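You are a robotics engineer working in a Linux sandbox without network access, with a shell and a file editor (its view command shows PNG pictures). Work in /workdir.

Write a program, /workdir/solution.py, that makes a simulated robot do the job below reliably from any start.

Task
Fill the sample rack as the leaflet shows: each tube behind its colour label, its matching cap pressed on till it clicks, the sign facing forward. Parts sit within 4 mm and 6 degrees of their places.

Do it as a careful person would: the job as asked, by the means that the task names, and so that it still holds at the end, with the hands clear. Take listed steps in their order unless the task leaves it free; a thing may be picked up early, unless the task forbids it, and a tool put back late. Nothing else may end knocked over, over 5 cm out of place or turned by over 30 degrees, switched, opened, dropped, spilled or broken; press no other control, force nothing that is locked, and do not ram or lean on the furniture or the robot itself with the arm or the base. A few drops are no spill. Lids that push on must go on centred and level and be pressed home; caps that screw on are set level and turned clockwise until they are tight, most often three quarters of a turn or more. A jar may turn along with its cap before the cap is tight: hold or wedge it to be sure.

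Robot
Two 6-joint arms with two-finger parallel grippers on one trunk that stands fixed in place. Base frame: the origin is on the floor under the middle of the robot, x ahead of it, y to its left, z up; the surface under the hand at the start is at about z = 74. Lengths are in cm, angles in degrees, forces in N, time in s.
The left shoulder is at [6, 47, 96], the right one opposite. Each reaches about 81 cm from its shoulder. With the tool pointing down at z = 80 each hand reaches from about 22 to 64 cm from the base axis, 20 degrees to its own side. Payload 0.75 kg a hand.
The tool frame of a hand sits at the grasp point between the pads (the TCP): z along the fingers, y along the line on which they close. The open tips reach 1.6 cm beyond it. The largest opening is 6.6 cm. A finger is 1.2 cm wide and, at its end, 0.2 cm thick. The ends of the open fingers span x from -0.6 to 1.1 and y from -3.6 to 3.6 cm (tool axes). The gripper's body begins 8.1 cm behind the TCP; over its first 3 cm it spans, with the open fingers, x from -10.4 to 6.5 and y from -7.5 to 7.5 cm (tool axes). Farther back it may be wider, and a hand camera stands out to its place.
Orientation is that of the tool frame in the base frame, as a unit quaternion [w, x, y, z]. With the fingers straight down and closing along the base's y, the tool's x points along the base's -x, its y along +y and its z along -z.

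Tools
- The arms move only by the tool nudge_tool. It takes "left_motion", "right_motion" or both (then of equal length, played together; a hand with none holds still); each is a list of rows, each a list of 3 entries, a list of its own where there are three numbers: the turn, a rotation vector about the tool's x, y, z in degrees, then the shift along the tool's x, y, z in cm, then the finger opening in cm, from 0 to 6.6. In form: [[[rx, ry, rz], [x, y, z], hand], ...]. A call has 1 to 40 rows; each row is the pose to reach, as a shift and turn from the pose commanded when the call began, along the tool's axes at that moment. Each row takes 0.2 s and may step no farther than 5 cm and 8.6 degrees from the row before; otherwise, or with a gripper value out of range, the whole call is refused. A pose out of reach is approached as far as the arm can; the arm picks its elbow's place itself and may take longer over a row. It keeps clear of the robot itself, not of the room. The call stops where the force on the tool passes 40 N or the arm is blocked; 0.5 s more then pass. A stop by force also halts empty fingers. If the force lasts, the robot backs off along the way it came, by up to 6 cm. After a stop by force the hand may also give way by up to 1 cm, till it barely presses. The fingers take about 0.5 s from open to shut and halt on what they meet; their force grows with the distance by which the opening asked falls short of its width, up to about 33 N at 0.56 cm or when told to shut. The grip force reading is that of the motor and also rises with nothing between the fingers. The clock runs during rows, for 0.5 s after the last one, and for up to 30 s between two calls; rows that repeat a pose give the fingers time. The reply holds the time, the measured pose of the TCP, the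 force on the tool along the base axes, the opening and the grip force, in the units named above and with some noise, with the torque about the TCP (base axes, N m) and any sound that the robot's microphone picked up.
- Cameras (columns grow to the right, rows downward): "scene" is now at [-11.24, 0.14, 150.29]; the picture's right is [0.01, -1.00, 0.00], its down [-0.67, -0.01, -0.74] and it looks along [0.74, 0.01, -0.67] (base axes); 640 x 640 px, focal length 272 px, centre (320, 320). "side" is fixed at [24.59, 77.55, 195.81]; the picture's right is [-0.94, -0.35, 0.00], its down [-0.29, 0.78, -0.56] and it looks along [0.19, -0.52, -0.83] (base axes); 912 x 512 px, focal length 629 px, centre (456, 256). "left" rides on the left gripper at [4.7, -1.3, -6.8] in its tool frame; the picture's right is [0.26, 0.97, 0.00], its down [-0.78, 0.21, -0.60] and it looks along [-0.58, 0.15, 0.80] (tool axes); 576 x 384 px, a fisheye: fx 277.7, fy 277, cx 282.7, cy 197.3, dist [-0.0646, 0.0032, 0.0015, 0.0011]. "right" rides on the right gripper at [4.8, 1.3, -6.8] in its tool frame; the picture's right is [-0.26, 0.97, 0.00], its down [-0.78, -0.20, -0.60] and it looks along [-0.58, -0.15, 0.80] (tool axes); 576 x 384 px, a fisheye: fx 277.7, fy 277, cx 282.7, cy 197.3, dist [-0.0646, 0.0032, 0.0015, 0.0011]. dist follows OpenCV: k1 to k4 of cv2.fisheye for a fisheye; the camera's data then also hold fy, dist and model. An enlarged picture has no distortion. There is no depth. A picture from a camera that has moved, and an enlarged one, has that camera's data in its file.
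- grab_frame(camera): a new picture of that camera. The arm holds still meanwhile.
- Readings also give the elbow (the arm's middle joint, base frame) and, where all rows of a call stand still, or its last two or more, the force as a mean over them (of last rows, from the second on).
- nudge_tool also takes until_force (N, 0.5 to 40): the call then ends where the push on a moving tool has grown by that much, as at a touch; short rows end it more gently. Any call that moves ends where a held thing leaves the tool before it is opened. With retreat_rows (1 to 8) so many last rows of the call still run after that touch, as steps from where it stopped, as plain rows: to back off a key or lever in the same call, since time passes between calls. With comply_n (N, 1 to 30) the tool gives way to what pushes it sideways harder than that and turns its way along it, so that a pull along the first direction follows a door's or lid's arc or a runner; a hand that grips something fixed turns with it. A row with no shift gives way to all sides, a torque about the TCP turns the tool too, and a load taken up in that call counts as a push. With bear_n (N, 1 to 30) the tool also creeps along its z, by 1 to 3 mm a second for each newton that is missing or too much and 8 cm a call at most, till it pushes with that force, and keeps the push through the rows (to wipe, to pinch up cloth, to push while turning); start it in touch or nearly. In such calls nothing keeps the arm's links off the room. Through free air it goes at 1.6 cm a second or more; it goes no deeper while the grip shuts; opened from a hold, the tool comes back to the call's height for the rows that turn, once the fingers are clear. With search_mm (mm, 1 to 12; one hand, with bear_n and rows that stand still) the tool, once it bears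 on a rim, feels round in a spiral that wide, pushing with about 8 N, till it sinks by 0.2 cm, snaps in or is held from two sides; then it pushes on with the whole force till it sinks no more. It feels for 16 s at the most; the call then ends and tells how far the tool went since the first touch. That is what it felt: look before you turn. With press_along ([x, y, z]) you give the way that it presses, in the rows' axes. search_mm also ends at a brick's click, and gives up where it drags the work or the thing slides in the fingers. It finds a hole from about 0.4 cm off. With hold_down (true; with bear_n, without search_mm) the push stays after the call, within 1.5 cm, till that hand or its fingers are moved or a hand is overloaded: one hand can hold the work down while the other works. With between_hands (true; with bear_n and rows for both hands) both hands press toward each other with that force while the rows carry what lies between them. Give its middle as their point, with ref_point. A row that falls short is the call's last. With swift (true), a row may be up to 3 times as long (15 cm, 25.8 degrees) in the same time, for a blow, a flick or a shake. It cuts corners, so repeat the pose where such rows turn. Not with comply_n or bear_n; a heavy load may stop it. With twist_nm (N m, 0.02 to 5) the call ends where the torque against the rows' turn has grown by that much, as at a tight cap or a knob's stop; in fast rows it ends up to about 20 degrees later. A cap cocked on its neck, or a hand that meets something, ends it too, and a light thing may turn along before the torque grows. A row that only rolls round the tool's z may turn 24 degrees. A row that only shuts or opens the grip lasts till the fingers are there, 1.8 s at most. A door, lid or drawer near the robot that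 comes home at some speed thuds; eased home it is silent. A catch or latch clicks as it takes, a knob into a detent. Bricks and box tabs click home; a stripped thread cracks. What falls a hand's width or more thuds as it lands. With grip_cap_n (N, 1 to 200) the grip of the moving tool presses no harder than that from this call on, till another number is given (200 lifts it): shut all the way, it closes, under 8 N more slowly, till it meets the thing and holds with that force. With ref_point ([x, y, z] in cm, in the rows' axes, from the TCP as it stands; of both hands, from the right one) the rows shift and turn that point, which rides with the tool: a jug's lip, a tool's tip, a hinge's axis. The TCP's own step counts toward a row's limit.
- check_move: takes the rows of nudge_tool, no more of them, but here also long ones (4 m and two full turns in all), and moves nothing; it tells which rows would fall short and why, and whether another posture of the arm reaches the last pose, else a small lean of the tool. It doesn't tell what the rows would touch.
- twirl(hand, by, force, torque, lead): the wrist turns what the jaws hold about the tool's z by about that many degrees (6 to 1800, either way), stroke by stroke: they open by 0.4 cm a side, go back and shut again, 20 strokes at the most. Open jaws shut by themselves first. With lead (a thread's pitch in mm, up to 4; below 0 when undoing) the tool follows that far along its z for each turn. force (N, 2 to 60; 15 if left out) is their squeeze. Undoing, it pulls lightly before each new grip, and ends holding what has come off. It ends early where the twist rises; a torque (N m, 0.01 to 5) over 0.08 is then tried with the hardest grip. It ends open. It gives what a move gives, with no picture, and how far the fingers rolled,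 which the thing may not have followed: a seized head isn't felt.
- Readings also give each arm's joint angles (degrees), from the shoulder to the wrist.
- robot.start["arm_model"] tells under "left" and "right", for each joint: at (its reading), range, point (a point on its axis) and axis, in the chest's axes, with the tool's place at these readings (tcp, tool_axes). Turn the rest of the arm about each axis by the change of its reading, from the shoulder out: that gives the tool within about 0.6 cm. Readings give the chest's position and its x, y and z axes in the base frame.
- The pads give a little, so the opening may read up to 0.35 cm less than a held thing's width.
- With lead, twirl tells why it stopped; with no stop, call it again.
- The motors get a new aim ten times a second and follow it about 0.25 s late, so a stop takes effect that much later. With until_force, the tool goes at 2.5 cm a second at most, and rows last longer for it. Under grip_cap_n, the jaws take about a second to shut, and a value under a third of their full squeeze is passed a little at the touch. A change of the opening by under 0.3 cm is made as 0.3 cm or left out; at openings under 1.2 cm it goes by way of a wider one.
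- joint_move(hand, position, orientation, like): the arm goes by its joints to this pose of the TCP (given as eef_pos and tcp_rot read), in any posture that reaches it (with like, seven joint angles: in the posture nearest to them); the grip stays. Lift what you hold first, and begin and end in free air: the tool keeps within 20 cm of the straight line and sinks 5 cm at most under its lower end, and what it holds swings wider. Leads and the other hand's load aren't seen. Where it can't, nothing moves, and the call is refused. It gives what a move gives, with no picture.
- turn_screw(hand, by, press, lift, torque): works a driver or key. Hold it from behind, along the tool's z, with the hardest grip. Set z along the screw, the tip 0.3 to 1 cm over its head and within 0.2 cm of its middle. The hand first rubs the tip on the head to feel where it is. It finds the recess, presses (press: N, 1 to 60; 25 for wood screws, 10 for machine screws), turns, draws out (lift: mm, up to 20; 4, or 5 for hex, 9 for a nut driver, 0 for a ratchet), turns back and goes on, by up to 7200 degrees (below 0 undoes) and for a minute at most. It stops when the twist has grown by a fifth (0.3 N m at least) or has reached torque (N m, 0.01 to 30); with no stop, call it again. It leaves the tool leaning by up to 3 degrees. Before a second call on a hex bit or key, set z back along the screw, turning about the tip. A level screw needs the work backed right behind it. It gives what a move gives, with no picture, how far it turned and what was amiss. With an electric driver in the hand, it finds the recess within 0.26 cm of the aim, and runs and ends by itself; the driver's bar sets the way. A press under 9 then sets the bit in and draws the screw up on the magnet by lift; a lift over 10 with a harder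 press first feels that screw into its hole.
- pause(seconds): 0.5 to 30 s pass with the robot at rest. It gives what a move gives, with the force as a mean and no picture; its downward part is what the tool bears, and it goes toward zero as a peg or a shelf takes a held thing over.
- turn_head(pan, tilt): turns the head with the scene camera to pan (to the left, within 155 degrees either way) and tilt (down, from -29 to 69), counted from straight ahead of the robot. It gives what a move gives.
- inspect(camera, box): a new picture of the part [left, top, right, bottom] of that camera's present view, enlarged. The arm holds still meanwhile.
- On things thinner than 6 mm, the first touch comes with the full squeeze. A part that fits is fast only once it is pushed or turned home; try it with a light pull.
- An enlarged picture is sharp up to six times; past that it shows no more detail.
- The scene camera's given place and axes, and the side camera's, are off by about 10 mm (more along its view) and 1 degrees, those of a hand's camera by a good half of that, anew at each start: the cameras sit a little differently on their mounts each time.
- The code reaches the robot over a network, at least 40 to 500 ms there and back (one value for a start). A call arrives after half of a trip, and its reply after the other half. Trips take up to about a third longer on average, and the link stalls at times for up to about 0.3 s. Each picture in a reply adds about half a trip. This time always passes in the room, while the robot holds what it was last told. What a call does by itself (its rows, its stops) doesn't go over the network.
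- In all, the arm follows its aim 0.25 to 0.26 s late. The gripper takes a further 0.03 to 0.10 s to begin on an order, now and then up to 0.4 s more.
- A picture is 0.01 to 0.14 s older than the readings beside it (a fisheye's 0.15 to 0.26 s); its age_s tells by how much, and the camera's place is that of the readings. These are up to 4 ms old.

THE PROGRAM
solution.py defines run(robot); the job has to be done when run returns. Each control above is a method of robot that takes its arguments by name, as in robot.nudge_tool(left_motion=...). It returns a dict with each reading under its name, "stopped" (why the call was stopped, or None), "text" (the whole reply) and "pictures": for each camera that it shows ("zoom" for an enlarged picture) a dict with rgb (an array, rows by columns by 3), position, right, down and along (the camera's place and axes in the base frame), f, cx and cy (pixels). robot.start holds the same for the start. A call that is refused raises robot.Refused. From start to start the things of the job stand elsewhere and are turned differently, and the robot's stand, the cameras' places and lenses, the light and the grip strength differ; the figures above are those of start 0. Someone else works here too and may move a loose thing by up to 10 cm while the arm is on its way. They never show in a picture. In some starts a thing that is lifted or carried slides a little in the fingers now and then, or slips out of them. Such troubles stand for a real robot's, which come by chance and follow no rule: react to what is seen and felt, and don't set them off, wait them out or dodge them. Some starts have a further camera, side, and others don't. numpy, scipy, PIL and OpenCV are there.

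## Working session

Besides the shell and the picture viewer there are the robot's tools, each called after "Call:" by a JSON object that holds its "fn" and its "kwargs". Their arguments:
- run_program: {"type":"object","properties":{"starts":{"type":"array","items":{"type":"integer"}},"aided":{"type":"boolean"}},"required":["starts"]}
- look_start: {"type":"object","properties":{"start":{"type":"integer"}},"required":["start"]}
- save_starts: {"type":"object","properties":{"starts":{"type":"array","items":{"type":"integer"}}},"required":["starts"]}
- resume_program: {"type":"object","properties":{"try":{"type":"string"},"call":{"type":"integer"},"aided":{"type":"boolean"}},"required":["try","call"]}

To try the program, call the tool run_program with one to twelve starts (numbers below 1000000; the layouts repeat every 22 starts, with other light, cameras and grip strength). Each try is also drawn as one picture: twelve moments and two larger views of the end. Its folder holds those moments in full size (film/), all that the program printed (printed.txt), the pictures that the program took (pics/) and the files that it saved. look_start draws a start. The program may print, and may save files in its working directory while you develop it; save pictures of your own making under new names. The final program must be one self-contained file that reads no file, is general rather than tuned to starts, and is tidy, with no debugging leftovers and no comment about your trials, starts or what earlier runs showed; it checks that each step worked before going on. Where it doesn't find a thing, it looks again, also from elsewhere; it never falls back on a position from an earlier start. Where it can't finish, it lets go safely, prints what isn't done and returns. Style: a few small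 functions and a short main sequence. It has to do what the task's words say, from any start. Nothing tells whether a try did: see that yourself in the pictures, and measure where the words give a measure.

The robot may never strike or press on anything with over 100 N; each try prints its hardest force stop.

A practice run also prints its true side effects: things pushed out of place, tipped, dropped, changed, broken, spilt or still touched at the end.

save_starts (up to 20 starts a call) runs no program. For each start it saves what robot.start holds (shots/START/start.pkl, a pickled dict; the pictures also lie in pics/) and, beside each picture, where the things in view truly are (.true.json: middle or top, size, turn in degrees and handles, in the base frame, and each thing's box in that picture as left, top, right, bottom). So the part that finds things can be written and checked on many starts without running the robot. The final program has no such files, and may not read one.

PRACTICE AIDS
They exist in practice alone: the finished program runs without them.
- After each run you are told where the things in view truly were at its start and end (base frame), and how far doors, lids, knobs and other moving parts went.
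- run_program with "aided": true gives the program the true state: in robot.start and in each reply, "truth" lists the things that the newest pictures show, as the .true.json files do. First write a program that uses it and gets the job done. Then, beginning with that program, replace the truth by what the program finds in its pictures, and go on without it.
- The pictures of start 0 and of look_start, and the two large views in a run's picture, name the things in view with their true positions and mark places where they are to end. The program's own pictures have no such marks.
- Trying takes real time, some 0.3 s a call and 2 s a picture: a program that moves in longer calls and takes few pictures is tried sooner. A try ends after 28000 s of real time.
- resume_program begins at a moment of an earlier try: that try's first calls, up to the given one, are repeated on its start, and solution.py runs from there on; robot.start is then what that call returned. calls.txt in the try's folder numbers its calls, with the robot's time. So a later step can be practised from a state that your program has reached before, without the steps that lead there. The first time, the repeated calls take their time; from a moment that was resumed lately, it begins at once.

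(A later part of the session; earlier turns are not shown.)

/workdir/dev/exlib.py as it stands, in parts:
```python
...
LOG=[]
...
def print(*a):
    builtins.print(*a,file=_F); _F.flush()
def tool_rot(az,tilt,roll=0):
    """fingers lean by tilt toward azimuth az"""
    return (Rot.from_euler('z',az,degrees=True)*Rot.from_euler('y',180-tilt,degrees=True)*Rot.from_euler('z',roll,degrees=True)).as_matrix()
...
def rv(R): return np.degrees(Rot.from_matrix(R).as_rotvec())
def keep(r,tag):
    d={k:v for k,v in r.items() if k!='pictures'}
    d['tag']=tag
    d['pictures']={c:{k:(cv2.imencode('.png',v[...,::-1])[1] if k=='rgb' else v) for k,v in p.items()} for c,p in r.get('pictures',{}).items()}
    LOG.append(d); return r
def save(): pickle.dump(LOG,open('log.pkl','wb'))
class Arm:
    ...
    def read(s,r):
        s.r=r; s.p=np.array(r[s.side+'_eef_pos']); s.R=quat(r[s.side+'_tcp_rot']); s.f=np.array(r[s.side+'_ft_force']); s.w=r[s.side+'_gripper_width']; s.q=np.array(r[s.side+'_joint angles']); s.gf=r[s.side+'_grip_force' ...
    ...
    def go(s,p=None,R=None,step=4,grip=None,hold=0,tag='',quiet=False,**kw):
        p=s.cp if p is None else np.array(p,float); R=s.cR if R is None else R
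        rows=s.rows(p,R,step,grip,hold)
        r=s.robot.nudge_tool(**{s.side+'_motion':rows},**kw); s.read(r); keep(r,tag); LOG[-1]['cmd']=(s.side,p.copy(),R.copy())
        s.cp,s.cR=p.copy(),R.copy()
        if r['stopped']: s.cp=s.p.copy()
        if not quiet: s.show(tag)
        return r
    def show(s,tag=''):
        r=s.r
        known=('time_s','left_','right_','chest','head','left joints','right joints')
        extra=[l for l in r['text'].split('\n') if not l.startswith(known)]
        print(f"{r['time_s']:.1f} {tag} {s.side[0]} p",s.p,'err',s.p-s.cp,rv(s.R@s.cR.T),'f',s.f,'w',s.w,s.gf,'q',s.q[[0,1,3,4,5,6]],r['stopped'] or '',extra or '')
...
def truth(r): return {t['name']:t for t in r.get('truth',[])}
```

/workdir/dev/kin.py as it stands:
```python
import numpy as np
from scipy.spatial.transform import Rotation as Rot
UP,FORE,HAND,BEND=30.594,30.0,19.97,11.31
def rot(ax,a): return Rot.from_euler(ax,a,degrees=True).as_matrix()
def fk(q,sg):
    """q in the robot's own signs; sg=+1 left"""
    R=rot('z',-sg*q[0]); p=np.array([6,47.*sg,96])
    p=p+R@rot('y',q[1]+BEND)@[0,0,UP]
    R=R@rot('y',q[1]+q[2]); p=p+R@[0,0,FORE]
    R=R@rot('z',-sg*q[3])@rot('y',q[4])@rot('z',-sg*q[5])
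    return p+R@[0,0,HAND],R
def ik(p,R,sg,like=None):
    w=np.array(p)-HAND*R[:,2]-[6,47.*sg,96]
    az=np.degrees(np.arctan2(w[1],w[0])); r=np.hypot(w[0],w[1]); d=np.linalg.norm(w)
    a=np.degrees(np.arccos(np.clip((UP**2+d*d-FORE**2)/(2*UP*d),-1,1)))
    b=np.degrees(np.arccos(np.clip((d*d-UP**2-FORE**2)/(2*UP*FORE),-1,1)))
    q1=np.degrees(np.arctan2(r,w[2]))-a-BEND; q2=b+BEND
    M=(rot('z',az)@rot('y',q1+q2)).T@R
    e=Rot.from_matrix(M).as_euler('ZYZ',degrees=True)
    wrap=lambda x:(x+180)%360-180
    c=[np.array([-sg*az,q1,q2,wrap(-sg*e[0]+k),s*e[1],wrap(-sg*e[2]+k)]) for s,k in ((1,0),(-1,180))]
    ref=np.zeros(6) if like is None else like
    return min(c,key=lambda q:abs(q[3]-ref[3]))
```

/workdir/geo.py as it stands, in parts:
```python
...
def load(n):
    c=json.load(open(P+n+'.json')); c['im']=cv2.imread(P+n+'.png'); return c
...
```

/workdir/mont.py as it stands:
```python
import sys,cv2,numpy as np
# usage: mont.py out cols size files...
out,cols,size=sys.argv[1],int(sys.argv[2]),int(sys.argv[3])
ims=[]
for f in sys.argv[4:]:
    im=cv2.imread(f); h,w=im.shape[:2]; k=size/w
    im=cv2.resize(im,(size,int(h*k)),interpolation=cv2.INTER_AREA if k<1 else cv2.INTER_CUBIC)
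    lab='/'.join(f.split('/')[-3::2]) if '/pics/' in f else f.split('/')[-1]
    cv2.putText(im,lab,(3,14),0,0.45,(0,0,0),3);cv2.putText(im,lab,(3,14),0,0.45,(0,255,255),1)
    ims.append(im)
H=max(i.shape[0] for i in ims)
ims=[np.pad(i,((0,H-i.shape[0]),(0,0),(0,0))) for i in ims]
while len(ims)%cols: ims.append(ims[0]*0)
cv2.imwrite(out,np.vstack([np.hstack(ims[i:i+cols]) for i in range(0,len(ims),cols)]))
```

```bash
cd /workdir; D=$(ls -d runs/*|tail -1); echo $D; cat $D/out.txt | sed 's/  */ /g; s/\[ /[/g; s/ \]/]/g' | cut -c1-190; ls $D/pics/*.png | tail -n +5 | tr '\n' ' '; python3 mont.py v/a.png 2 760 $(ls $D/pics/*zoom.png | head -4);  python3 mont.py v/b.png 2 760 $(ls $D/pics/*zoom.png | tail -2) $(ls $D/pics/*left.png | tail -2)
```

```text
runs/006_start11
2.2 r p [30.29 -44.87 104.88] err [0.29 0.13 -0.12] [0.23 0.23 0.] f [10. 0.8 3.9] w 6.61 0.1 q [4.8 -21.7 114. 0.3 87.9 4.8] 
5.0 l p [52.14 37.63 95.39] err [0.04 -0.17 -0.11] [-0.91 0.37 0.14] f [8.5 -2. 3.5] w 5.49 0.1 q [11.1 9.5 102.1 1.3 43.6 -0.6] 
7.1 l p [52.22 37.63 87.15] err [0.12 -0.17 0.65] [-1.05 -0.54 0.37] f [3.2 -1.3 4.4] w 5.49 0.0 q [11.1 16.9 109.6 1.7 27.9 -1.] 
8.1 settle l p [52.18 37.8 86.48] err [0.2 -0.17 0.63] [-1.11 -0.62 0.24] f [3.4 0.1 4.7] w 5.49 0.1 q [11.2 17.7 109.7 0.2 27.5 -0.3] 
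10.5 l p [52.33 37.42 82.11] err [0.23 -0.38 0.61] [-1.05 -0.45 -0.11] f [2.8 -1.6 5.1] w 5.49 0.0 q [11.3 23.3 111.4 2.5 19.7 -2.1] 
11.5 settle l p [52.22 37.83 81.52] err [0.35 -0.35 0.63] [-1.12 -0.76 0.23] f [3.8 -1.1 5.2] w 5.49 0.1 q [11.3 23.9 111.7 -0.6 19.2 0.9] 
12.6 settle l p [52.03 37.81 81.36] err [0.28 -0.34 0.49] [-0.97 -0.85 0.15] f [2.7 0. 2.6] w 5.49 0.1 q [11.3 24. 111.9 -0.2 19.2 0.] 
15.2 shut l p [51.89 37.86 81.26] err [0.14 -0.29 0.39] [-0.8 -0.28 0.18] f [-1.4 0.5 4.9] w 2.58 25.8 q [11.4 24. 111.9 -0.6 19.6 0.4] 
{'name': 'green button tube', 'centre': [51.8, 37.1, 78.8], 'size': [2.7, 2.7, 9.5], 'yaw': -120.0, 'tilt': 5, 'foot_top_z': [74.0, 83.7]}
17.7 lift l p [51.25 38. 93.12] err [-0.5 -0.15 -1.75] [-0.29 2.02 0.02] f [-0.7 -0.2 -6.7] w 2.58 26.4 q [11.3 10.8 104.3 -0.2 42.9 -0.2] 
{'name': 'green button tube', 'centre': [51.2, 37.8, 90.7], 'size': [2.7, 2.7, 9.5], 'yaw': -119.0, 'tilt': 5, 'foot_top_z': [85.8, 95.6]}
20.1 over l p [52.01 10.4 97.28] err [-0.09 0.35 0.28] [-0.17 0.22 0.37] f [-14.1 11.8 -4.5] w 2.58 26.4 q [38.4 31.1 65.1 0.3 59. 0.] 
{'name': 'green button tube', 'centre': [51.9, 9.7, 94.8], 'size': [2.7, 2.7, 9.5], 'yaw': -145.0, 'tilt': 5, 'foot_top_z': [89.9, 99.7]}
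22.0 l p [52.35 10. 87.89] err [0.25 -0.05 0.89] [-0.55 -0.26 0.22] f [2.1 -2.2 3.4] w 2.58 26.0 q [38.5 36.6 74.1 0.3 43.9 -0.2] 
23.1 settle l p [52.14 10.09 86.92] err [0.29 -0.01 0.81] [-0.8 -0.51 0.27] f [2.8 -2.2 4.2] w 2.58 25.5 q [38.6 37. 75.3 0.2 42.4 -0.2] 
24.1 settle l p [51.91 10.14 86.69] err [0.1 0.08 0.5] [-0.57 -0.07 0.35] f [-7.1 7.7 0.6] w 2.58 26.2 q [38.7 37.1 75.3 0.1 43. 0.] 
{'name': 'green button tube', 'centre': [51.6, 9.3, 84.1], 'size': [2.7, 2.7, 9.5], 'yaw': -146.0, 'tilt': 5, 'foot_top_z': [79.2, 88.9]} [52.1 10.05 77.5]
runs/006_start11/pics/003_left.png runs/006_start11/pics/007_left.png runs/006_start11/pics/008_zoom.png runs/006_start11/pics/013_left.png runs/006_start11/pics/014_zoom.png runs/006_start11/pics/016_left.png runs/006_start11/pics/018_zoom.png runs/006_start11/pics/021_left.png runs/006_start11/pics/026_left.png runs/006_start11/pics/027_zoom.png runs/006_start11/pics/028_zoom.png runs/006_start11/pics/029_zoom.png 
```

View /workdir/v/a.png

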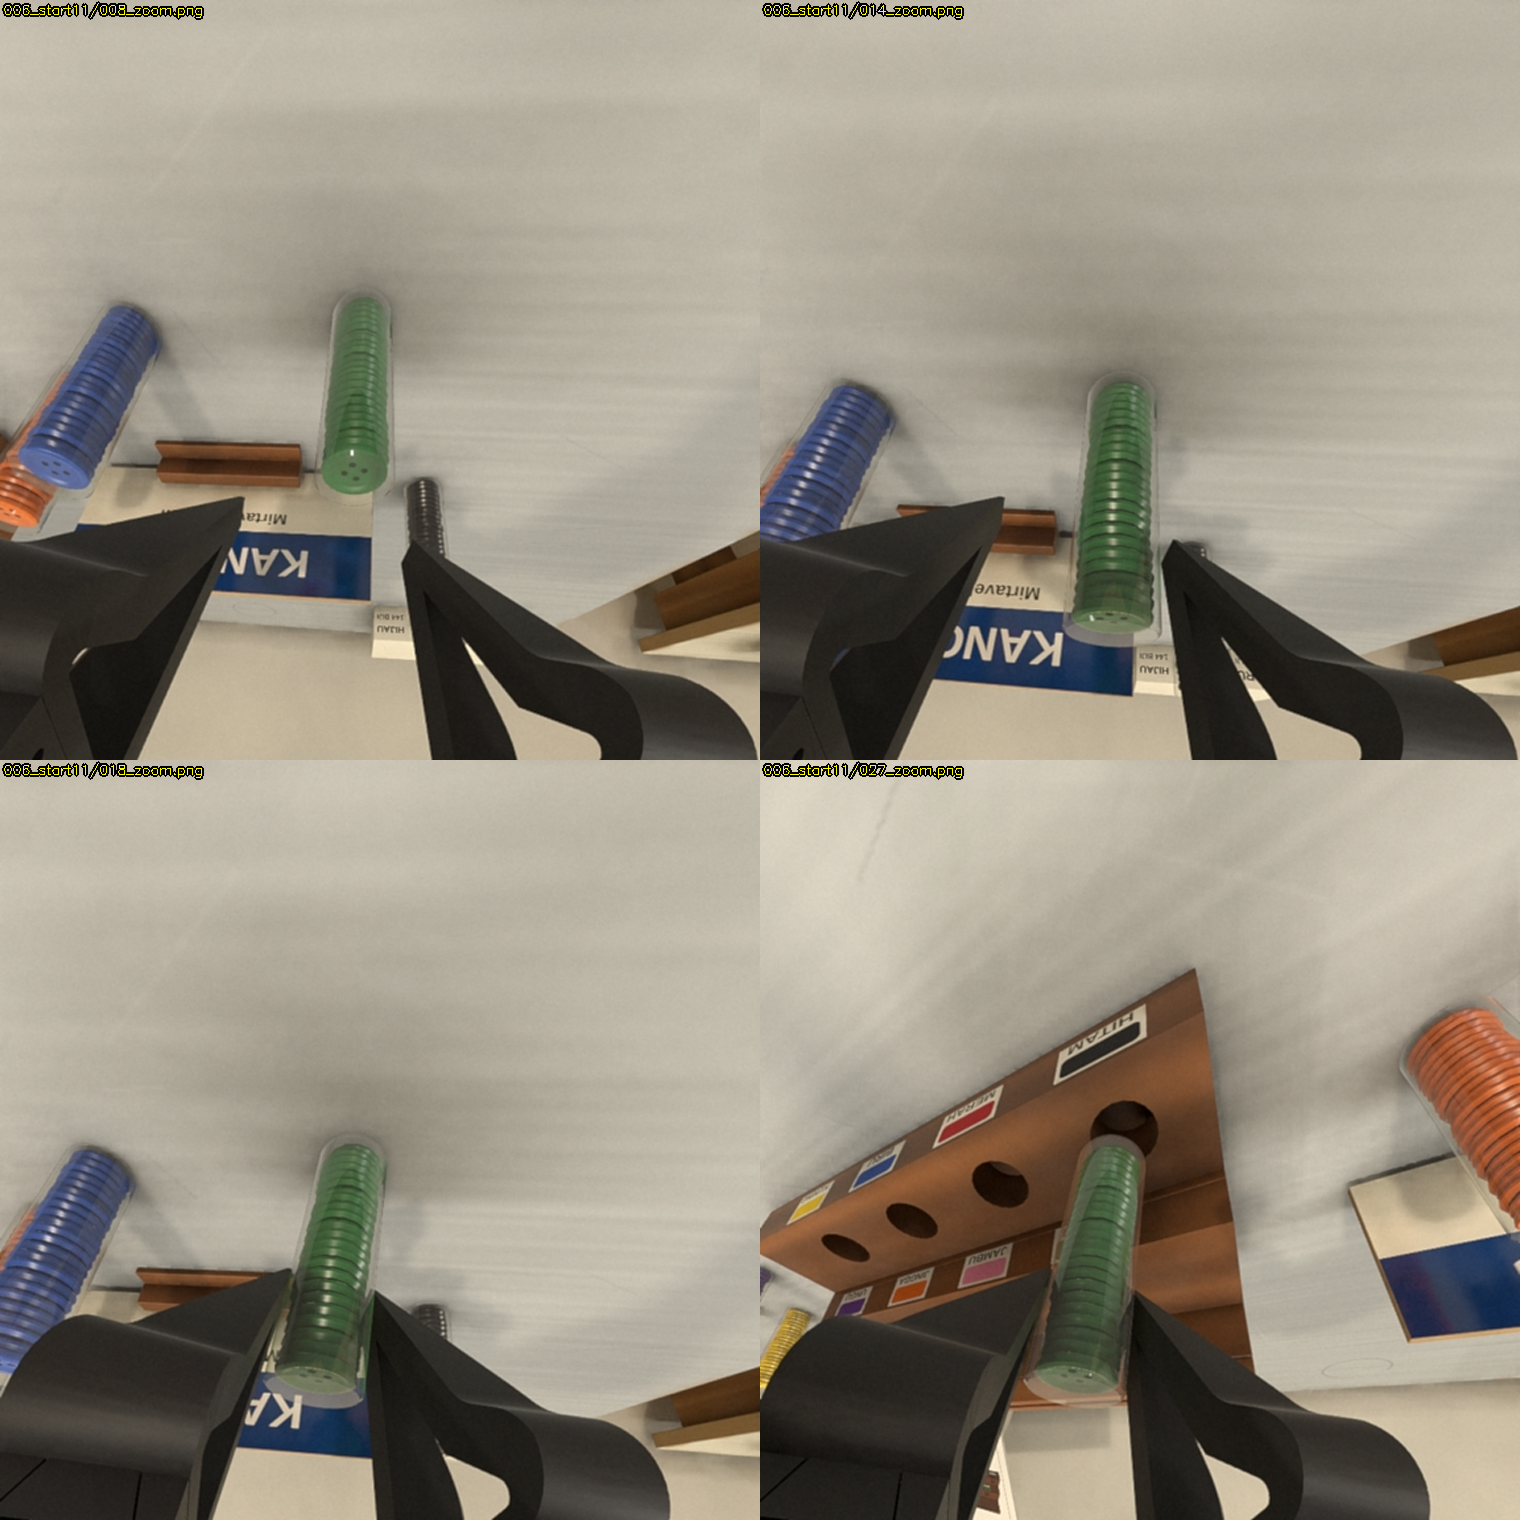

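View /workdir/v/b.png

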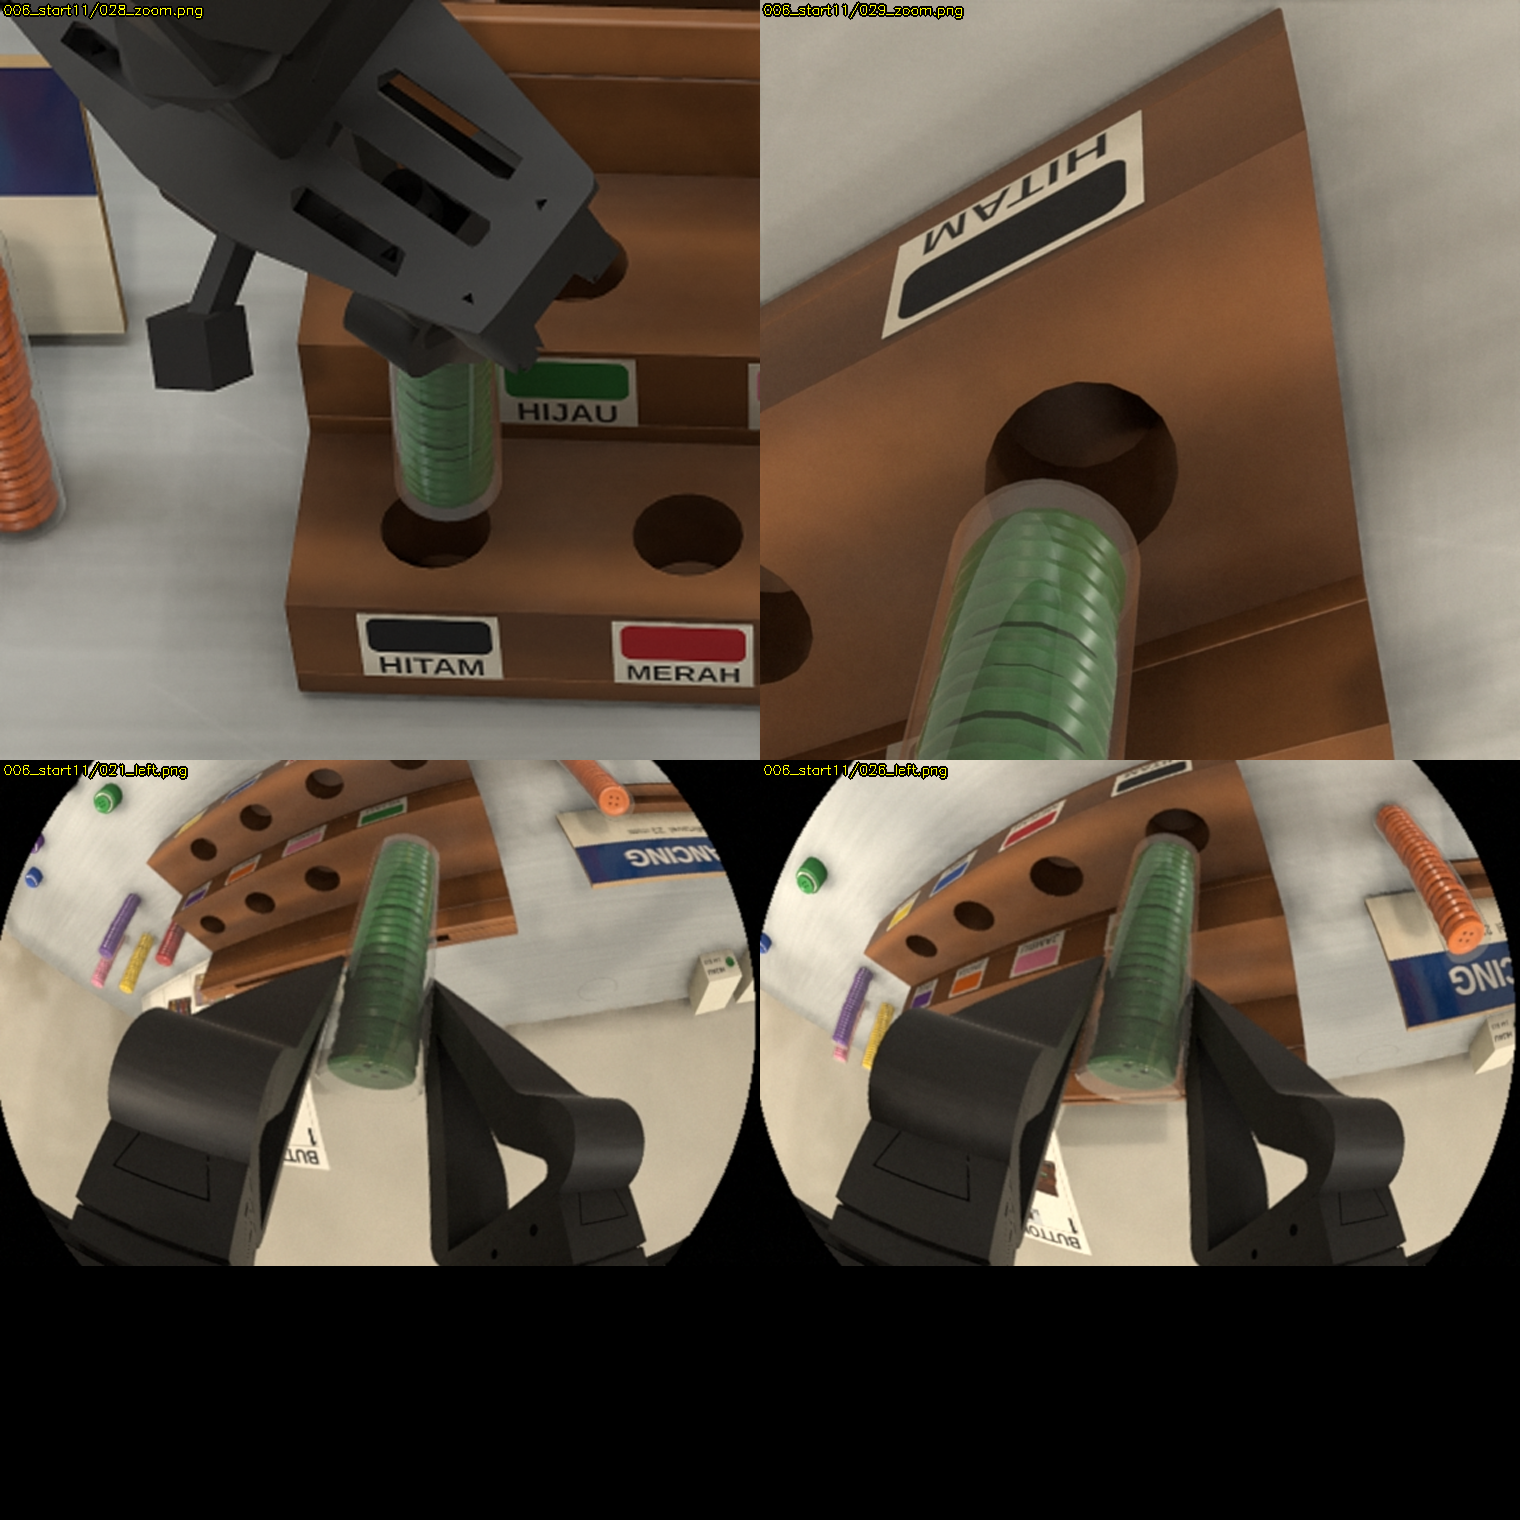

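```bash
cd /workdir; D=runs/006_start11/pics; for n in 026_left 027_zoom 029_zoom; do cat $D/$n.json; echo; python3 -c "
import cv2;print(cv2.imread('$D/$n.png').shape)"; done
cat > dev/vis0.py <<'EOF'
import numpy as np, cv2
from scipy.spatial.transform import Rotation as Rot
def frame(R=np.eye(3),p=(0,0,0)):
    T=np.eye(4); T[:3,:3]=R; T[:3,3]=p; return T
def inv(T): return frame(T[:3,:3].T,-T[:3,:3].T@T[:3,3])
def app(T,P): return np.asarray(P)@T[:3,:3].T+T[:3,3]
def twist(x): return frame(cv2.Rodrigues(np.radians(np.array(x[:3],float)))[0],x[3:6])
def untwist(T): return np.r_[np.degrees(Rot.from_matrix(T[:3,:3]).as_rotvec()),T[:3,3]]
def unit(v): return v/np.linalg.norm(v,axis=-1,keepdims=True)
class View:
    def __init__(s,pic):
        s.rgb=pic['rgb'] if pic['rgb'].ndim==3 else cv2.imdecode(pic['rgb'],1)[...,::-1]
        s.pose=frame(Rot.from_matrix(np.array([pic['right'],pic['down'],pic['along']]).T).as_matrix(),pic['position'])
        s.f=np.array([pic['f'],pic.get('fy',pic['f'])]); s.dist=pic.get('dist')
        s.mid=np.array([pic['cx'],pic['cy']])-(.5 if s.dist is None else 0)
        s.log=np.log(s.rgb.astype(np.float32)+12)
        s.h,s.w=s.rgb.shape[:2]
    def pixels(s,P):
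        if s.dist is None: return P[...,:2]/np.maximum(P[...,2:],1e-3)*s.f+s.mid
        r=np.hypot(P[...,0],P[...,1])+1e-9; a=np.arctan2(r,P[...,2]); k=s.dist
        return P[...,:2]*(a*(1+a*a*(k[0]+a*a*(k[1]+a*a*(k[2]+a*a*k[3]))))/r)[...,None]*s.f+s.mid
    def inside(s,u,m=3): return (u[...,0]>m)&(u[...,1]>m)&(u[...,0]<s.w-1-m)&(u[...,1]<s.h-1-m)
def sample(im,u):
    return cv2.remap(im,u[...,0].astype(np.float32),u[...,1].astype(np.float32),cv2.INTER_LINEAR,borderMode=cv2.BORDER_REPLICATE)
G=dict(yw=5.3,ym=-1.3,h1=3.5,h2=6.75,yb=1.95,yf=-4.5,pitch=6.5,xb0=-8.15,xf0=-11.4,sx=10.15,s0=6.0,s1=6.6,lw=1.8,lz0=.85,lz1=3.25,lu0=4.1,lu1=6.5,r=1.41,H=11.8,X=15.,y0=-7.3,y1=7.3)
def rack_edges(G):
    """points, tangents, inward directions, kind: 0 outline, 1 dark inside, 2 bright inside"""
    g=type('g',(),G); out=[]
    def line(a,b,inw,kind,n,face,face2=None):
        a,b=np.array(a,float),np.array(b,float)
        for t in (np.arange(n)+.5)/n: out.append(np.r_[a+(b-a)*t,unit(b-a),inw,face,face if face2 is None else face2,kind])
    X,Y,Z=np.eye(3)
    prof=[(g.y0,0),(g.y0,g.h1),(g.ym,g.h1),(g.ym,g.h2),(g.yw,g.h2),(g.yw,g.H),(g.y1,g.H),(g.y1,0)]
    faces=[-Y,Z,-Y,Z,-Y,Z,Y,-Z]
    for i in range(7):
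        a,b=prof[i],prof[i+1]; n=int(np.hypot(a[0]-b[0],a[1]-b[1])/.5)
        for s in (-1,1): line((s*g.X,*a),(s*g.X,*b),-unit(s*X+faces[i]),0,n,faces[i],s*X)
    for i in (1,3,5,6): line((-g.X,*prof[i]),(g.X,*prof[i]),-unit(faces[i-1]+faces[i]),0,40,faces[i-1],faces[i])
    for x0,y,z,yl,z0,z1 in ((g.xb0,g.yb,g.h2,g.ym,g.lu0,g.lu1),(g.xf0,g.yf,g.h1,g.y0,g.lz0,g.lz1)):
        for i in range(4):
            x=x0+i*g.pitch
            for a in np.arange(32)*np.pi/16+np.pi/32:
                c,s=np.cos(a),np.sin(a); out.append(np.r_[x+g.r*c,y+g.r*s,z,-s,c,0,-c,-s,0,Z,Z,1])
            for s in (-1,1): line((x+s*g.lw,yl,z0),(x+s*g.lw,yl,z1),-s*X,2,5,-Y)
            line((x-g.lw,yl,z0),(x+g.lw,yl,z0),Z,2,7,-Y); line((x-g.lw,yl,z1),(x+g.lw,yl,z1),-Z,2,7,-Y)
    line((-g.sx,g.s0,g.H),(g.sx,g.s0,g.H),Y,1,24,Z); line((-g.sx,g.s1,g.H),(g.sx,g.s1,g.H),-Y,1,24,Z)
    for s in (-1,1): line((s*g.sx,g.s0+.15,g.H),(s*g.sx,g.s1-.15,g.H),-s*X,1,2,Z)
    return np.array(out)
def hits_rack(P,D,G=G,lo=.05,hi=1e3):
    hit=np.zeros(len(P),bool)
    for a,b in (((-15,G['y0'],0),(15,G['y1'],G['h1'])),((-15,G['ym'],0),(15,G['y1'],G['h2'])),((-15,G['yw'],0),(15,G['y1'],G['H']))):
        t0,t1=(np.array(a)+.02-P)/(D+1e-9),(np.array(b)-.02-P)/(D+1e-9)
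        hit|=np.maximum(np.minimum(t0,t1).max(1),lo)<np.minimum(np.maximum(t0,t1).min(1),hi)
    return hit
def visible(E,eye):
    P=E[:,:3]; D=unit(eye-P); a=(E[:,9:12]*D).sum(1); b=(E[:,12:15]*D).sum(1)
    ok=np.where(E[:,15]==0,a*b<0,a>.2)&~hits_rack(P,D)
    return ok&((E[:,15]>0)|~hits_rack(P-.15*E[:,6:9],-D))
def contour(v,T,E):
    u=v.pixels(app(T,E[:,:3])); t=unit(v.pixels(app(T,E[:,:3]+.01*E[:,3:6]))-u); n=np.c_[-t[:,1],t[:,0]]
    return u,n*np.sign((n*(v.pixels(app(T,E[:,:3]+.01*E[:,6:9]))-u)).sum(1))[:,None]
def features(v):
    L=v.log; lum=L.mean(2); wood=L[...,0]-L[...,2]
    return np.dstack([wood-lum,-lum,lum-wood])
def find_edges(F,u,n,kind,reach):
    t=np.arange(-reach-1,reach+1.1,.5); tang=np.c_[-n[:,1],n[:,0]]
    prof=sum(sample(F,u[:,None]+t[None,:,None]*n[:,None]+k*tang[:,None]) for k in (-1,0,1))/3
    prof=prof[np.arange(len(u)),:,kind]
    g=prof[:,4:]-prof[:,:-4]; t=t[2:-2]
    i=np.argmax(np.minimum(g,.6+.2*g)*(1-.3*(t/reach)**2),1).clip(1,len(t)-2); k=np.arange(len(u))
    a,b,c=g[k,i-1],g[k,i],g[k,i+1]
    off=t[i]+.25*np.clip((a-c)/np.minimum(a-2*b+c,-1e-6),-1,1)
    return off,b
def fit_rack(v,T,E=None,reaches=(12,8,5,3,2,2)):
    E0=rack_edges(G) if E is None else E; F=cv2.GaussianBlur(features(v),(0,0),.7)
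    for reach in reaches:
        ok=visible(E0,inv(T)[:3,3])&(app(T,E0[:,:3])[:,2]>2); idx=np.flatnonzero(ok); E=E0[ok]
        u,n=contour(v,T,E); ok=v.inside(u,reach+2); E,u,n,idx=E[ok],u[ok],n[ok],idx[ok]
        off,st=find_edges(F,u,n,E[:,15].astype(int),reach)
        P=app(T,E[:,:3]); J=np.array([((v.pixels(app(twist(e*1e-3),P))-u)*n).sum(1)*1e3 for e in np.eye(6)]).T
        w0=np.clip(st/.3-.3,0,1); x=np.zeros(6)
        for s in (reach/2,reach/3,reach/4,reach/5,reach/6):
            w=w0/(1+((off-J@x)/max(s,.3))**2)**2
            x=np.linalg.solve(J.T@(J*w[:,None])+np.eye(6)*.3,J.T@(w*off))
        T=twist(x)@T; r=off-J@x
    good=(w0>.3)&(abs(r)<1)
    return T,dict(idx=idx,u=u+n*off[:,None],n=n,r=r,good=good,w=w,frac=good.mean(),rms=np.sqrt(np.mean(r[good]**2)))
def coarse(v,T,span=8,step=.7):
    E=rack_edges(G); E=E[visible(E,inv(T)[:3,3])&(app(T,E[:,:3])[:,2]>2)][::2]
    u,n=contour(v,T,E); kind=E[:,15].astype(int); sig=step*np.pi/180*v.f[0]*.5
    F=cv2.GaussianBlur(features(v),(0,0),sig); gx,gy=cv2.Sobel(F,-1,1,0)*sig/8,cv2.Sobel(F,-1,0,1)*sig/8
    P=app(T,E[:,:3]); best=(-1,None); a=np.arange(-span,span+.01,step)
    for roll in np.arange(-6,6.1,1.5):
        X=np.array([(i,j,roll) for i in a for j in a]); R=Rot.from_rotvec(X,degrees=True).as_matrix()
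        U=v.pixels(np.einsum('kij,nj->kni',R,P)); ok=v.inside(U); I=np.round(U*ok[...,None]).astype(int)
        g=gx[I[...,1],I[...,0],kind]*n[:,0]+gy[I[...,1],I[...,0],kind]*n[:,1]
        sc=(np.clip(g,-.05,.15)*ok).sum(1); k=sc.argmax()
        if sc[k]>best[0]: best=(sc[k],R[k])
    return frame(best[1])@T
def draw(v,info,k=1):
    im=cv2.resize(v.rgb[...,::-1].copy(),None,fx=k,fy=k)
    for u,g in zip(info['u'],info['good']): cv2.circle(im,tuple(np.round((u+.5)*k-.5).astype(int)),1,(0,255,0) if g else (0,0,255),-1)
    return im
EOF
cat > a2.py <<'EOF'
import pickle,sys,warnings,time; warnings.simplefilter('ignore'); sys.path.insert(0,'dev')
from vis0 import *
np.set_printoptions(precision=2,suppress=True,linewidth=200)
def quat(q): return Rot.from_quat([q[1],q[2],q[3],q[0]]).as_matrix()
ims=[]
for D in sys.argv[1:]:
  L=pickle.load(open(D+'/log.pkl','rb'))
  for r in L:
    if 'left_eef_pos' in r: last=r
    for t in r.get('truth',[]):
        if t['name']=='sample rack': K=frame(Rot.from_euler('z',t['yaw'],degrees=True).as_matrix(),[*t['centre'][:2],74])
    for c,p in r['pictures'].items():
        if c not in('left','zoom') or p['position'][2]>140: continue
        v=View(p); T0=inv(v.pose)@K; t0=time.time()
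        try: T,info=fit_rack(v,coarse(v,T0))
        except Exception as e: print(r['tag'],'fail'); continue
        true=K@inv(T); tool=frame(quat(last['left_tcp_rot']),last['left_eef_pos']); tt=true@inv(v.pose)@tool
        e=untwist(inv(tool)@tt)
        print(f"{r['tag']:14s} {c} n {info['good'].sum()} {info['frac']:.2f} {info['rms']:.2f} tool err",e,'world',np.degrees(Rot.from_matrix(tt[:3,:3]@tool[:3,:3].T).as_rotvec()),tt[:3,3]-tool[:3,3],np.round(last['left_joint angles'])[[0,1,3,4,5,6]].astype(int))
        ims.append(cv2.resize(draw(v,info),(480,320)))
ims=ims[:6]+ims[-6:]
cv2.imwrite('v/a.png',np.vstack([np.hstack(ims[i:i+3]) for i in range(0,12,3)]))
EOF
time python3 a2.py runs/004_start11 runs/006_start11 | sed 's/  */ /g; s/\[ /[/g; s/ \]/]/g'
```

```text
{"position": [45.74, 13.55, 90.6], "right": [0.4229, 0.8998, -0.108], "down": [0.4894, -0.1263, 0.8629], "along": [0.7627, -0.4177, -0.4937], "f": 277.7, "cx": 282.7, "cy": 197.3, "fy": 277.0, "dist": [-0.0646, 0.0032, 0.0015, 0.0011], "model": "fisheye", "age_s": 0.201}
(384, 576, 3)
{"position": [45.75, 13.55, 90.6], "right": [0.423, 0.8997, -0.1079], "down": [0.4893, -0.1264, 0.863], "along": [0.7627, -0.4177, -0.4937], "f": 255.3, "cx": 240.5, "cy": 430.6, "age_s": 0.203}
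(576, 576, 3)
{"position": [45.75, 13.54, 90.6], "right": [0.4231, 0.8997, -0.1079], "down": [0.4892, -0.1265, 0.863], "along": [0.7627, -0.4179, -0.4936], "f": 718.9, "cx": 142.8, "cy": 776.1, "age_s": 0.195}
(576, 576, 3)
start left n 321 0.50 0.42 tool err [1.71 -6.17 2.32 2.01 -0.31 -0.29] world [-1.74 -6.13 -2.38] [-2.01 -0.31 0.3] [53 23 73 0 85 53]
pic 20,16,0 left n 418 0.73 0.35 tool err [-2.23 -3.23 3.18 1.01 -1.37 -1.52] world [0.47 -4.51 -2.22] [-2. -0.15 1.09] [39 36 63 0 62 0]
pic 20,10,0 left n 405 0.68 0.42 tool err [-1.75 -3.13 3.48 0.93 -1.39 -1.44] world [0.28 -4.25 -2.62] [-1.94 -0.22 1.02] [39 39 68 0 52 0]
pic 40,16,0 left n 434 0.85 0.38 tool err [-0.12 -2.99 4.46 0.84 -1.68 -1.75] world [0.32 -4.14 -3.4] [-2.41 -0.21 0.87] [39 28 86 1 28 -1]
pic 40,10,0 left n 459 0.86 0.42 tool err [0.08 -3.47 4.71 0.93 -1.9 -1.69] world [0.15 -4.61 -3.59] [-2.59 -0.35 0.69] [39 31 90 2 19 -2]
pic 60,16,0 left n 290 0.87 0.38 tool err [3. -3.56 4.64 0.84 -2.55 -1.98] world [-0.37 -4.31 -4.95] [-3.25 -0.67 0.34] [39 25 102 -3 -6 3]
pic 40,16,90 left n 387 0.84 0.36 tool err [3.43 0.9 4.12 -0.16 -1.86 -1.84] world [4.66 0.48 -2.76] [-2.14 1.5 0.2] [38 25 88 -173 -27 86]
pic 40,16,170 left n 420 0.92 0.37 tool err [2.01 -2.52 4.16 -0.62 0.55 -1.72] world [4.7 -0.29 -2.35] [-1.55 0.48 1.02] [38 25 87 -173 -27 6]
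pic 20,16,170 left n 423 0.92 0.38 tool err [2.01 -2.53 4.15 -0.63 0.56 -1.72] world [4.7 -0.28 -2.34] [-1.55 0.47 1.01] [38 25 87 -173 -27 6]
pic 20,16,90 left n 380 0.84 0.35 tool err [3.41 0.87 4.12 -0.2 -1.87 -1.83] world [4.66 0.42 -2.74] [-2.15 1.5 0.18] [38 26 87 -173 -27 85]
pic 20,16,0 left n 464 0.83 0.40 tool err [-0.29 2.67 4.19 2.61 -1.64 -1.88] world [3.85 0.1 -3.14] [-3.53 0.71 -0.18] [38 26 87 -173 -27 175]
pic 20,5,0 left n 132 0.31 0.45 tool err [1.63 0.43 6.43 2.3 -1.5 -0.8] world [2.35 -1.66 -5.99] [-2.74 0.21 -0.79] [38 42 80 -173 -19 174]
shut left n 73 0.17 0.48 tool err [5.05 3.97 8.38 0.59 -0.75 0.18] world [3.49 1.78 -9.81] [-0.74 -0.4 -0.49] [38 42 80 -173 -18 174]
shut left n 79 0.17 0.44 tool err [3.74 2.26 6.94 0.8 -0.76 0.86] world [0.64 1.77 -7.98] [-0.82 -0.4 -1.06] [37 44 73 -174 -40 175]
in left n 91 0.24 0.39 tool err [1.43 0.43 8.07 1.06 -0.81 0.28] world [1.48 -1.29 -7.96] [-1.2 -0.13 -0.64] [37 49 68 -174 -40 175]
in left n 86 0.23 0.47 tool err [3.84 5.01 5.2 1.25 -0.7 -0.53] world [2.17 4.09 -6.74] [-1.49 0.31 -0.07] [40 40 86 -172 -26 175]
start left n 321 0.50 0.42 tool err [1.71 -6.17 2.32 2.01 -0.31 -0.29] world [-1.74 -6.13 -2.38] [-2.01 -0.31 0.3] [53 23 73 0 85 53]
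above left n 336 0.78 0.44 tool err [-1.43 -2.85 3.33 1.21 -0.54 -2.07] world [2.09 -3.35 -2.37] [-2.03 -0.12 1.38] [11 10 102 1 44 -1]
above left n 154 0.73 0.39 tool err [-1.31 -3.8 3.15 1.61 -1.22 -1.92] world [1.72 -4.23 -2.3] [-2.47 -0.75 1.06] [11 18 110 0 28 0]
above zoom zoom n 9 0.64 0.42 tool err [4.62 -9.81 -0.63 -0.81 -0.72 -0.9] world [-6.3 -8.73 -1.38] [0.2 -0.78 1.16] [11 18 110 0 28 0]
at left n 38 0.49 0.16 tool err [0.79 -4.52 5.79 0.08 -1.41 -0.8] world [0.82 -4.76 -5.59] [-0.68 -1.3 0.69] [11 24 112 0 19 0]
at zoom zoom n 6 1.00 0.12 tool err [5.95 -9.16 0.28 -1.03 -0.62 -0.71] world [-6.97 -7.94 -2.81] [0.5 -0.73 1.08] [11 24 112 0 19 0]
held left n 61 0.80 0.31 tool err [1.98 -2.38 7.32 -0.42 0.06 -1.12] world [0.74 -2.54 -7.49] [-0.07 0.07 1.19] [11 24 112 -1 20 0]
held zoom zoom n 7 1.00 0.18 tool err [5.88 -9.24 0.41 -1. -0.68 -0.74] world [-6.9 -8.03 -2.84] [0.46 -0.79 1.08] [11 24 112 -1 20 0]
over left n 370 0.73 0.36 tool err [-1.92 -2.82 3.28 0.91 -1.38 -1.67] world [0.7 -4.16 -2.15] [-2.05 -0.13 1.14] [38 31 65 0 59 0]
over2 left n 320 0.53 0.40 tool err [-1.29 -3.33 3.97 0.92 -1.49 -1.52] world [0.12 -4.36 -3.07] [-2.08 -0.24 1.] [39 37 75 0 43 0]
over2 zoom zoom n 349 0.57 0.34 tool err [-1.28 -3.33 4.08 0.97 -1.52 -1.4] world [0.15 -4.39 -3.17] [-2.09 -0.28 0.87] [39 37 75 0 43 0]
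z zoom n 83 0.80 0.39 tool err [-0.91 -2.72 3.85 0.84 -1.46 -1.38] world [0.2 -3.64 -3.12] [-1.95 -0.3 0.91] [39 37 75 0 43 0]
real	0m4.921s
user	0m4.813s
sys	0m0.268s
```

```bash
cd /workdir; cat >> dev/exlib.py <<'EOF'
import warnings; warnings.simplefilter('ignore')
def _goq(s,q,grip=None,hold=0,tag='',step=4.5,**kw):
    sg=1 if s.side=='left' else -1
    q0=ik(s.cp,s.cR,sg,s.q[[0,1,3,4,5,6]])
    if grip is not None: s.grip=grip
    for n in range(1,41):
        P=[fk(q0+(q-q0)*i/n,sg) for i in range(n+1)]
        if all(np.linalg.norm(a[0]-b[0])<step and np.linalg.norm(rv(a[1].T@b[1]))<8 for a,b in zip(P,P[1:])): break
    rows=[[list(map(float,rv(s.cR.T@R))),list(map(float,s.cR.T@(p-s.cp))),s.grip] for p,R in P[1:]]
    rows=(rows+[rows[-1]]*hold)[:40]
    r=s.robot.nudge_tool(**{s.side+'_motion':rows},**kw); s.read(r); keep(r,tag); LOG[-1]['cmd']=(s.side,*P[-1]); LOG[-1]['qc']=q.copy()
    s.cp,s.cR=P[-1]; s.show(tag); return r
Arm.goq=_goq
EOF
cat > dev/e4.py <<'EOF'
def run(robot):
    A={'left':Arm(robot,'left'),'right':Arm(robot,'right')}
    keep(robot.start,'start')
    T=truth(robot.start); rk=T['sample rack']; c=np.array(rk['centre'])
    rng=np.random.default_rng(int(robot.start['left_eef_pos'][0]*100))
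    tall=[np.array(t['centre']) for n,t in T.items() if 'button' in n]
    home=lambda a,sg: a.goq(ik([28,sg*45,103],tool_rot(0,0),sg),tag='home')
    for side,sg in (('left',1),('right',-1)): home(A[side],sg)
    keep(robot.grab_frame(camera='scene'),'scene')
    v=robot.start['pictures']['scene']
    def scene(p,half):
        d=np.array(p)-v['position']; u=[v['cx']+v['f']*d@v['right']/(d@v['along']),v['cy']+v['f']*d@v['down']/(d@v['along'])]
        return keep(robot.inspect(camera='scene',box=[int(u[0]-half),int(u[1]-half),int(u[0]+half),int(u[1]+half)]),'scenezoom')
    scene(c,55); scene([50,32,77],90); scene([50,-28,77],90)
    for side,sg in (('left',1),('right',-1)):
        a=A[side]
        a.goq(ik([30,sg*30,100],tool_rot(-sg*30,-25),sg),tag='cal')
        for w in (6.6,4.5,2.5,0.5):
            a.go(grip=w,hold=4,tag='open'); keep(robot.inspect(camera=side,box=[90,40,490,380]),'fingers '+side)
        a.grip=6.6; n=0
        while n<26:
            low=n>=20
            p=np.array([rng.uniform(27,33),sg*rng.uniform(5,40),rng.uniform(79,84)]) if low else np.array([rng.uniform(28,52),sg*rng.uniform(-3,45),rng.uniform(91,100)])
            if low and min(np.linalg.norm((t-p)[:2]) for t in tall)<13: continue
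            az=np.degrees(np.arctan2(c[1]-p[1],c[0]-p[0]))+rng.uniform(-25,25); R=tool_rot(az,rng.uniform(0,30))
            if np.linalg.norm(p-HAND*R[:,2]-a.sh)>58.5: continue
            q=ik(p,R,sg)
            if q[4]<15 or abs(q[3])>70 or abs(q[5])>110: continue
            if n==20: a.goq(ik([28,sg*25,98],tool_rot(0,0),sg),tag='via')
            if low and n>20: a.go(a.cp+[0,0,12],tag='via')
            if low: a.goq(ik(p+[0,0,12],R,sg),tag='via')
            a.goq(q,hold=3,tag='pose'); n+=1
            keep(robot.inspect(camera=side,box=[90,0,490,240]),'rack '+side)
        a.go(a.cp+[0,0,15]); home(a,sg)
    save()
EOF
cat dev/kin.py dev/exlib.py dev/e4.py > solution.py
```

```text
(no output)
```

Call:
{"fn": "run_program", "kwargs": {"starts": [11,19,7], "aided": true}}

```text
start 11: the program ran to its end; ended at 238 s after 156 calls; force stops 0; side effects: none; picture: runs/007_start11/film.png
truly, at the start (base frame, cm): sample rack middle [56.2, -1.5, 79.9], turned -92.0 degrees; black button tube middle [63.2, 43.3, 78.8], turned -76.0 degrees; red button tube middle [57.3, -20.4, 78.8], turned -95.0 degrees; blue button tube middle [52.6, 26.6, 78.8], turned -88.0 degrees; yellow button tube middle [58.3, -33.3, 78.8], turned -83.0 degrees; green button tube middle [52.1, 37.8, 78.8], turned -121.0 degrees; pink button tube middle [54.6, -37.8, 78.8], turned -3.0 degrees; orange button tube middle [55.8, 21.9, 78.8], turned -104.0 degrees; purple button tube middle [51.7, -27.4, 78.8], turned -110.0 degrees; header sign middle [62.0, 29.5, 79.2], turned -89.0 degrees; black tube cap middle [33.2, -18.6, 75.0], turned 107.0 degrees; red tube cap middle [40.1, 32.4, 75.0], turned -48.0 degrees; blue tube cap middle [35.3, -39.5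, 75.0], turned -145.0 degrees; yellow tube cap middle [41.5, 17.8, 75.0], turned -104.0 degrees; green tube cap middle [39.6, -16.2, 75.0], turned 67.0 degrees; pink tube cap middle [34.8, 23.6, 75.0], turned 131.0 degrees
truly, at the end (base frame, cm): sample rack middle [56.2, -1.5, 79.9], turned -92.0 degrees; black button tube middle [63.2, 43.3, 78.8], turned -76.0 degrees; red button tube middle [57.3, -20.4, 78.8], turned -95.0 degrees; blue button tube middle [52.6, 26.6, 78.8], turned -88.0 degrees; yellow button tube middle [58.3, -33.3, 78.8], turned -83.0 degrees; green button tube middle [52.1, 37.8, 78.8], turned -121.0 degrees; pink button tube middle [54.6, -37.8, 78.8], turned -3.0 degrees; orange button tube middle [55.8, 21.9, 78.8], turned -104.0 degrees; purple button tube middle [51.7, -27.4, 78.8], turned -110.0 degrees; header sign middle [62.0, 29.5, 79.2], turned -89.0 degrees; black tube cap middle [33.2, -18.6, 75.0], turned 107.0 degrees; red tube cap middle [40.1, 32.4, 75.0], turned -48.0 degrees; blue tube cap middle [35.3, -39.5, 75.0], turned -145.0 degrees; yellow tube cap middle [41.5, 17.8, 75.0], turned -104.0 degrees; green tube cap middle [39.6, -16.2, 75.0], turned 67.0 degrees; pink tube cap middle [34.8, 23.6, 75.0], turned 131.0 degrees

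start 19: the program ran to its end; ended at 190 s after 156 calls; force stops 0; side effects: none; picture: runs/007_start19/film.png
truly, at the start (base frame, cm): sample rack middle [53.7, -1.3, 79.9], turned -88.0 degrees; black button tube middle [65.3, 37.8, 78.8], turned -74.0 degrees; red button tube middle [42.0, -13.3, 78.8], turned -108.0 degrees; blue button tube middle [49.9, 26.4, 78.8], turned -68.0 degrees; yellow button tube middle [52.6, -32.8, 78.8], turned 135.0 degrees; green button tube middle [62.2, 24.7, 78.8], turned -76.0 degrees; pink button tube middle [59.1, -35.6, 78.8], turned -93.0 degrees; orange button tube middle [66.2, 11.0, 78.8], turned -108.0 degrees; purple button tube middle [54.2, -20.8, 78.8], turned -60.0 degrees; header sign middle [74.3, 30.1, 79.2], turned -118.0 degrees; black tube cap middle [41.1, -27.8, 75.0], turned 75.0 degrees; red tube cap middle [34.8, 32.7, 75.0], turned -13.0 degrees; blue tube cap middle [53.7, -43.8, 75.0], turned 167.0 degrees; yellow tube cap middle [35.1, 10.4, 75.0], turned -120.0 degrees; green tube cap middle [45.1, -21.6, 75.0], turned 68.0 degrees; pink tube cap middle [45.9, 18.6, 75.0], turned -166.0 degrees
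truly, at the end (base frame, cm): sample rack middle [53.7, -1.3, 79.9], turned -88.0 degrees; black button tube middle [65.3, 37.8, 78.8], turned -74.0 degrees; red button tube middle [42.0, -13.3, 78.8], turned -108.0 degrees; blue button tube middle [49.9, 26.4, 78.8], turned -68.0 degrees; yellow button tube middle [52.6, -32.8, 78.8], turned 135.0 degrees; green button tube middle [62.2, 24.7, 78.8], turned -76.0 degrees; pink button tube middle [59.1, -35.6, 78.8], turned -93.0 degrees; orange button tube middle [66.2, 11.0, 78.8], turned -108.0 degrees; purple button tube middle [54.2, -20.8, 78.8], turned -60.0 degrees; header sign middle [74.3, 30.1, 79.2], turned -118.0 degrees; black tube cap middle [41.1, -27.8, 75.0], turned 75.0 degrees; red tube cap middle [34.8, 32.7, 75.0], turned -13.0 degrees; blue tube cap middle [53.7, -43.8, 75.0], turned 167.0 degrees; yellow tube cap middle [35.1, 10.4, 75.0], turned -120.0 degrees; green tube cap middle [45.1, -21.6, 75.0], turned 68.0 degrees; pink tube cap middle [45.9, 18.6, 75.0], turned -166.0 degrees

start 7: the program ran to its end; ended at 203 s after 156 calls; force stops 0; side effects: none; picture: runs/007_start7/film.png
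truly, at the start (base frame, cm): sample rack middle [54.4, -0.1, 79.9], turned -96.0 degrees; black button tube middle [62.2, 27.5, 78.8], turned -89.0 degrees; red button tube middle [65.6, -22.7, 78.8], turned -66.0 degrees; blue button tube middle [59.7, 32.5, 78.8], turned -76.0 degrees; yellow button tube middle [52.1, -36.1, 78.8], turned 3.0 degrees; green button tube middle [53.4, 29.8, 78.8], turned -119.0 degrees; pink button tube middle [65.0, -31.7, 78.8], turned 16.0 degrees; orange button tube middle [61.6, 22.1, 78.8], turned -118.0 degrees; purple button tube middle [52.5, -29.0, 78.8], turned -114.0 degrees; header sign middle [77.7, 27.5, 79.2], turned -111.0 degrees; black tube cap middle [36.4, -24.4, 75.0], turned 117.0 degrees; red tube cap middle [38.5, 28.9, 75.0], turned -15.0 degrees; blue tube cap middle [57.8, -33.6, 75.0], turned -7.0 degrees; yellow tube cap middle [41.0, 16.0, 75.0], turned -83.0 degrees; green tube cap middle [50.2, -23.2, 75.0], turned 107.0 degrees; pink tube cap middle [47.1, 32.7, 75.0], turned -16.0 degrees
truly, at the end (base frame, cm): sample rack middle [54.4, -0.1, 79.9], turned -96.0 degrees; black button tube middle [62.2, 27.5, 78.8], turned -89.0 degrees; red button tube middle [65.6, -22.7, 78.8], turned -66.0 degrees; blue button tube middle [59.7, 32.5, 78.8], turned -76.0 degrees; yellow button tube middle [52.1, -36.1, 78.8], turned 3.0 degrees; green button tube middle [53.4, 29.8, 78.8], turned -119.0 degrees; pink button tube middle [65.0, -31.7, 78.8], turned 16.0 degrees; orange button tube middle [61.6, 22.1, 78.8], turned -118.0 degrees; purple button tube middle [52.5, -29.0, 78.8], turned -114.0 degrees; header sign middle [77.7, 27.5, 79.2], turned -111.0 degrees; black tube cap middle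 [36.4, -24.4, 75.0], turned 117.0 degrees; red tube cap middle [38.5, 28.9, 75.0], turned -15.0 degrees; blue tube cap middle [57.8, -33.6, 75.0], turned -7.0 degrees; yellow tube cap middle [41.0, 16.0, 75.0], turned -83.0 degrees; green tube cap middle [50.2, -23.2, 75.0], turned 107.0 degrees; pink tube cap middle [47.1, 32.7, 75.0], turned -16.0 degrees
```

```bash
cd /workdir; ls runs; grep -h -E "reach|stopped" runs/00[7-9]*/out.txt | cut -c1-250 | head; D=$(ls -d runs/*|tail -1); python3 mont.py v/a.png 4 390 $(ls $D/pics/*zoom.png | head -11) $(ls $D/pics/*zoom.png | sed -n '34p')
```

```text
003_start0
004_start11
005_start11
006_start11
007_start11
007_start19
007_start7
```

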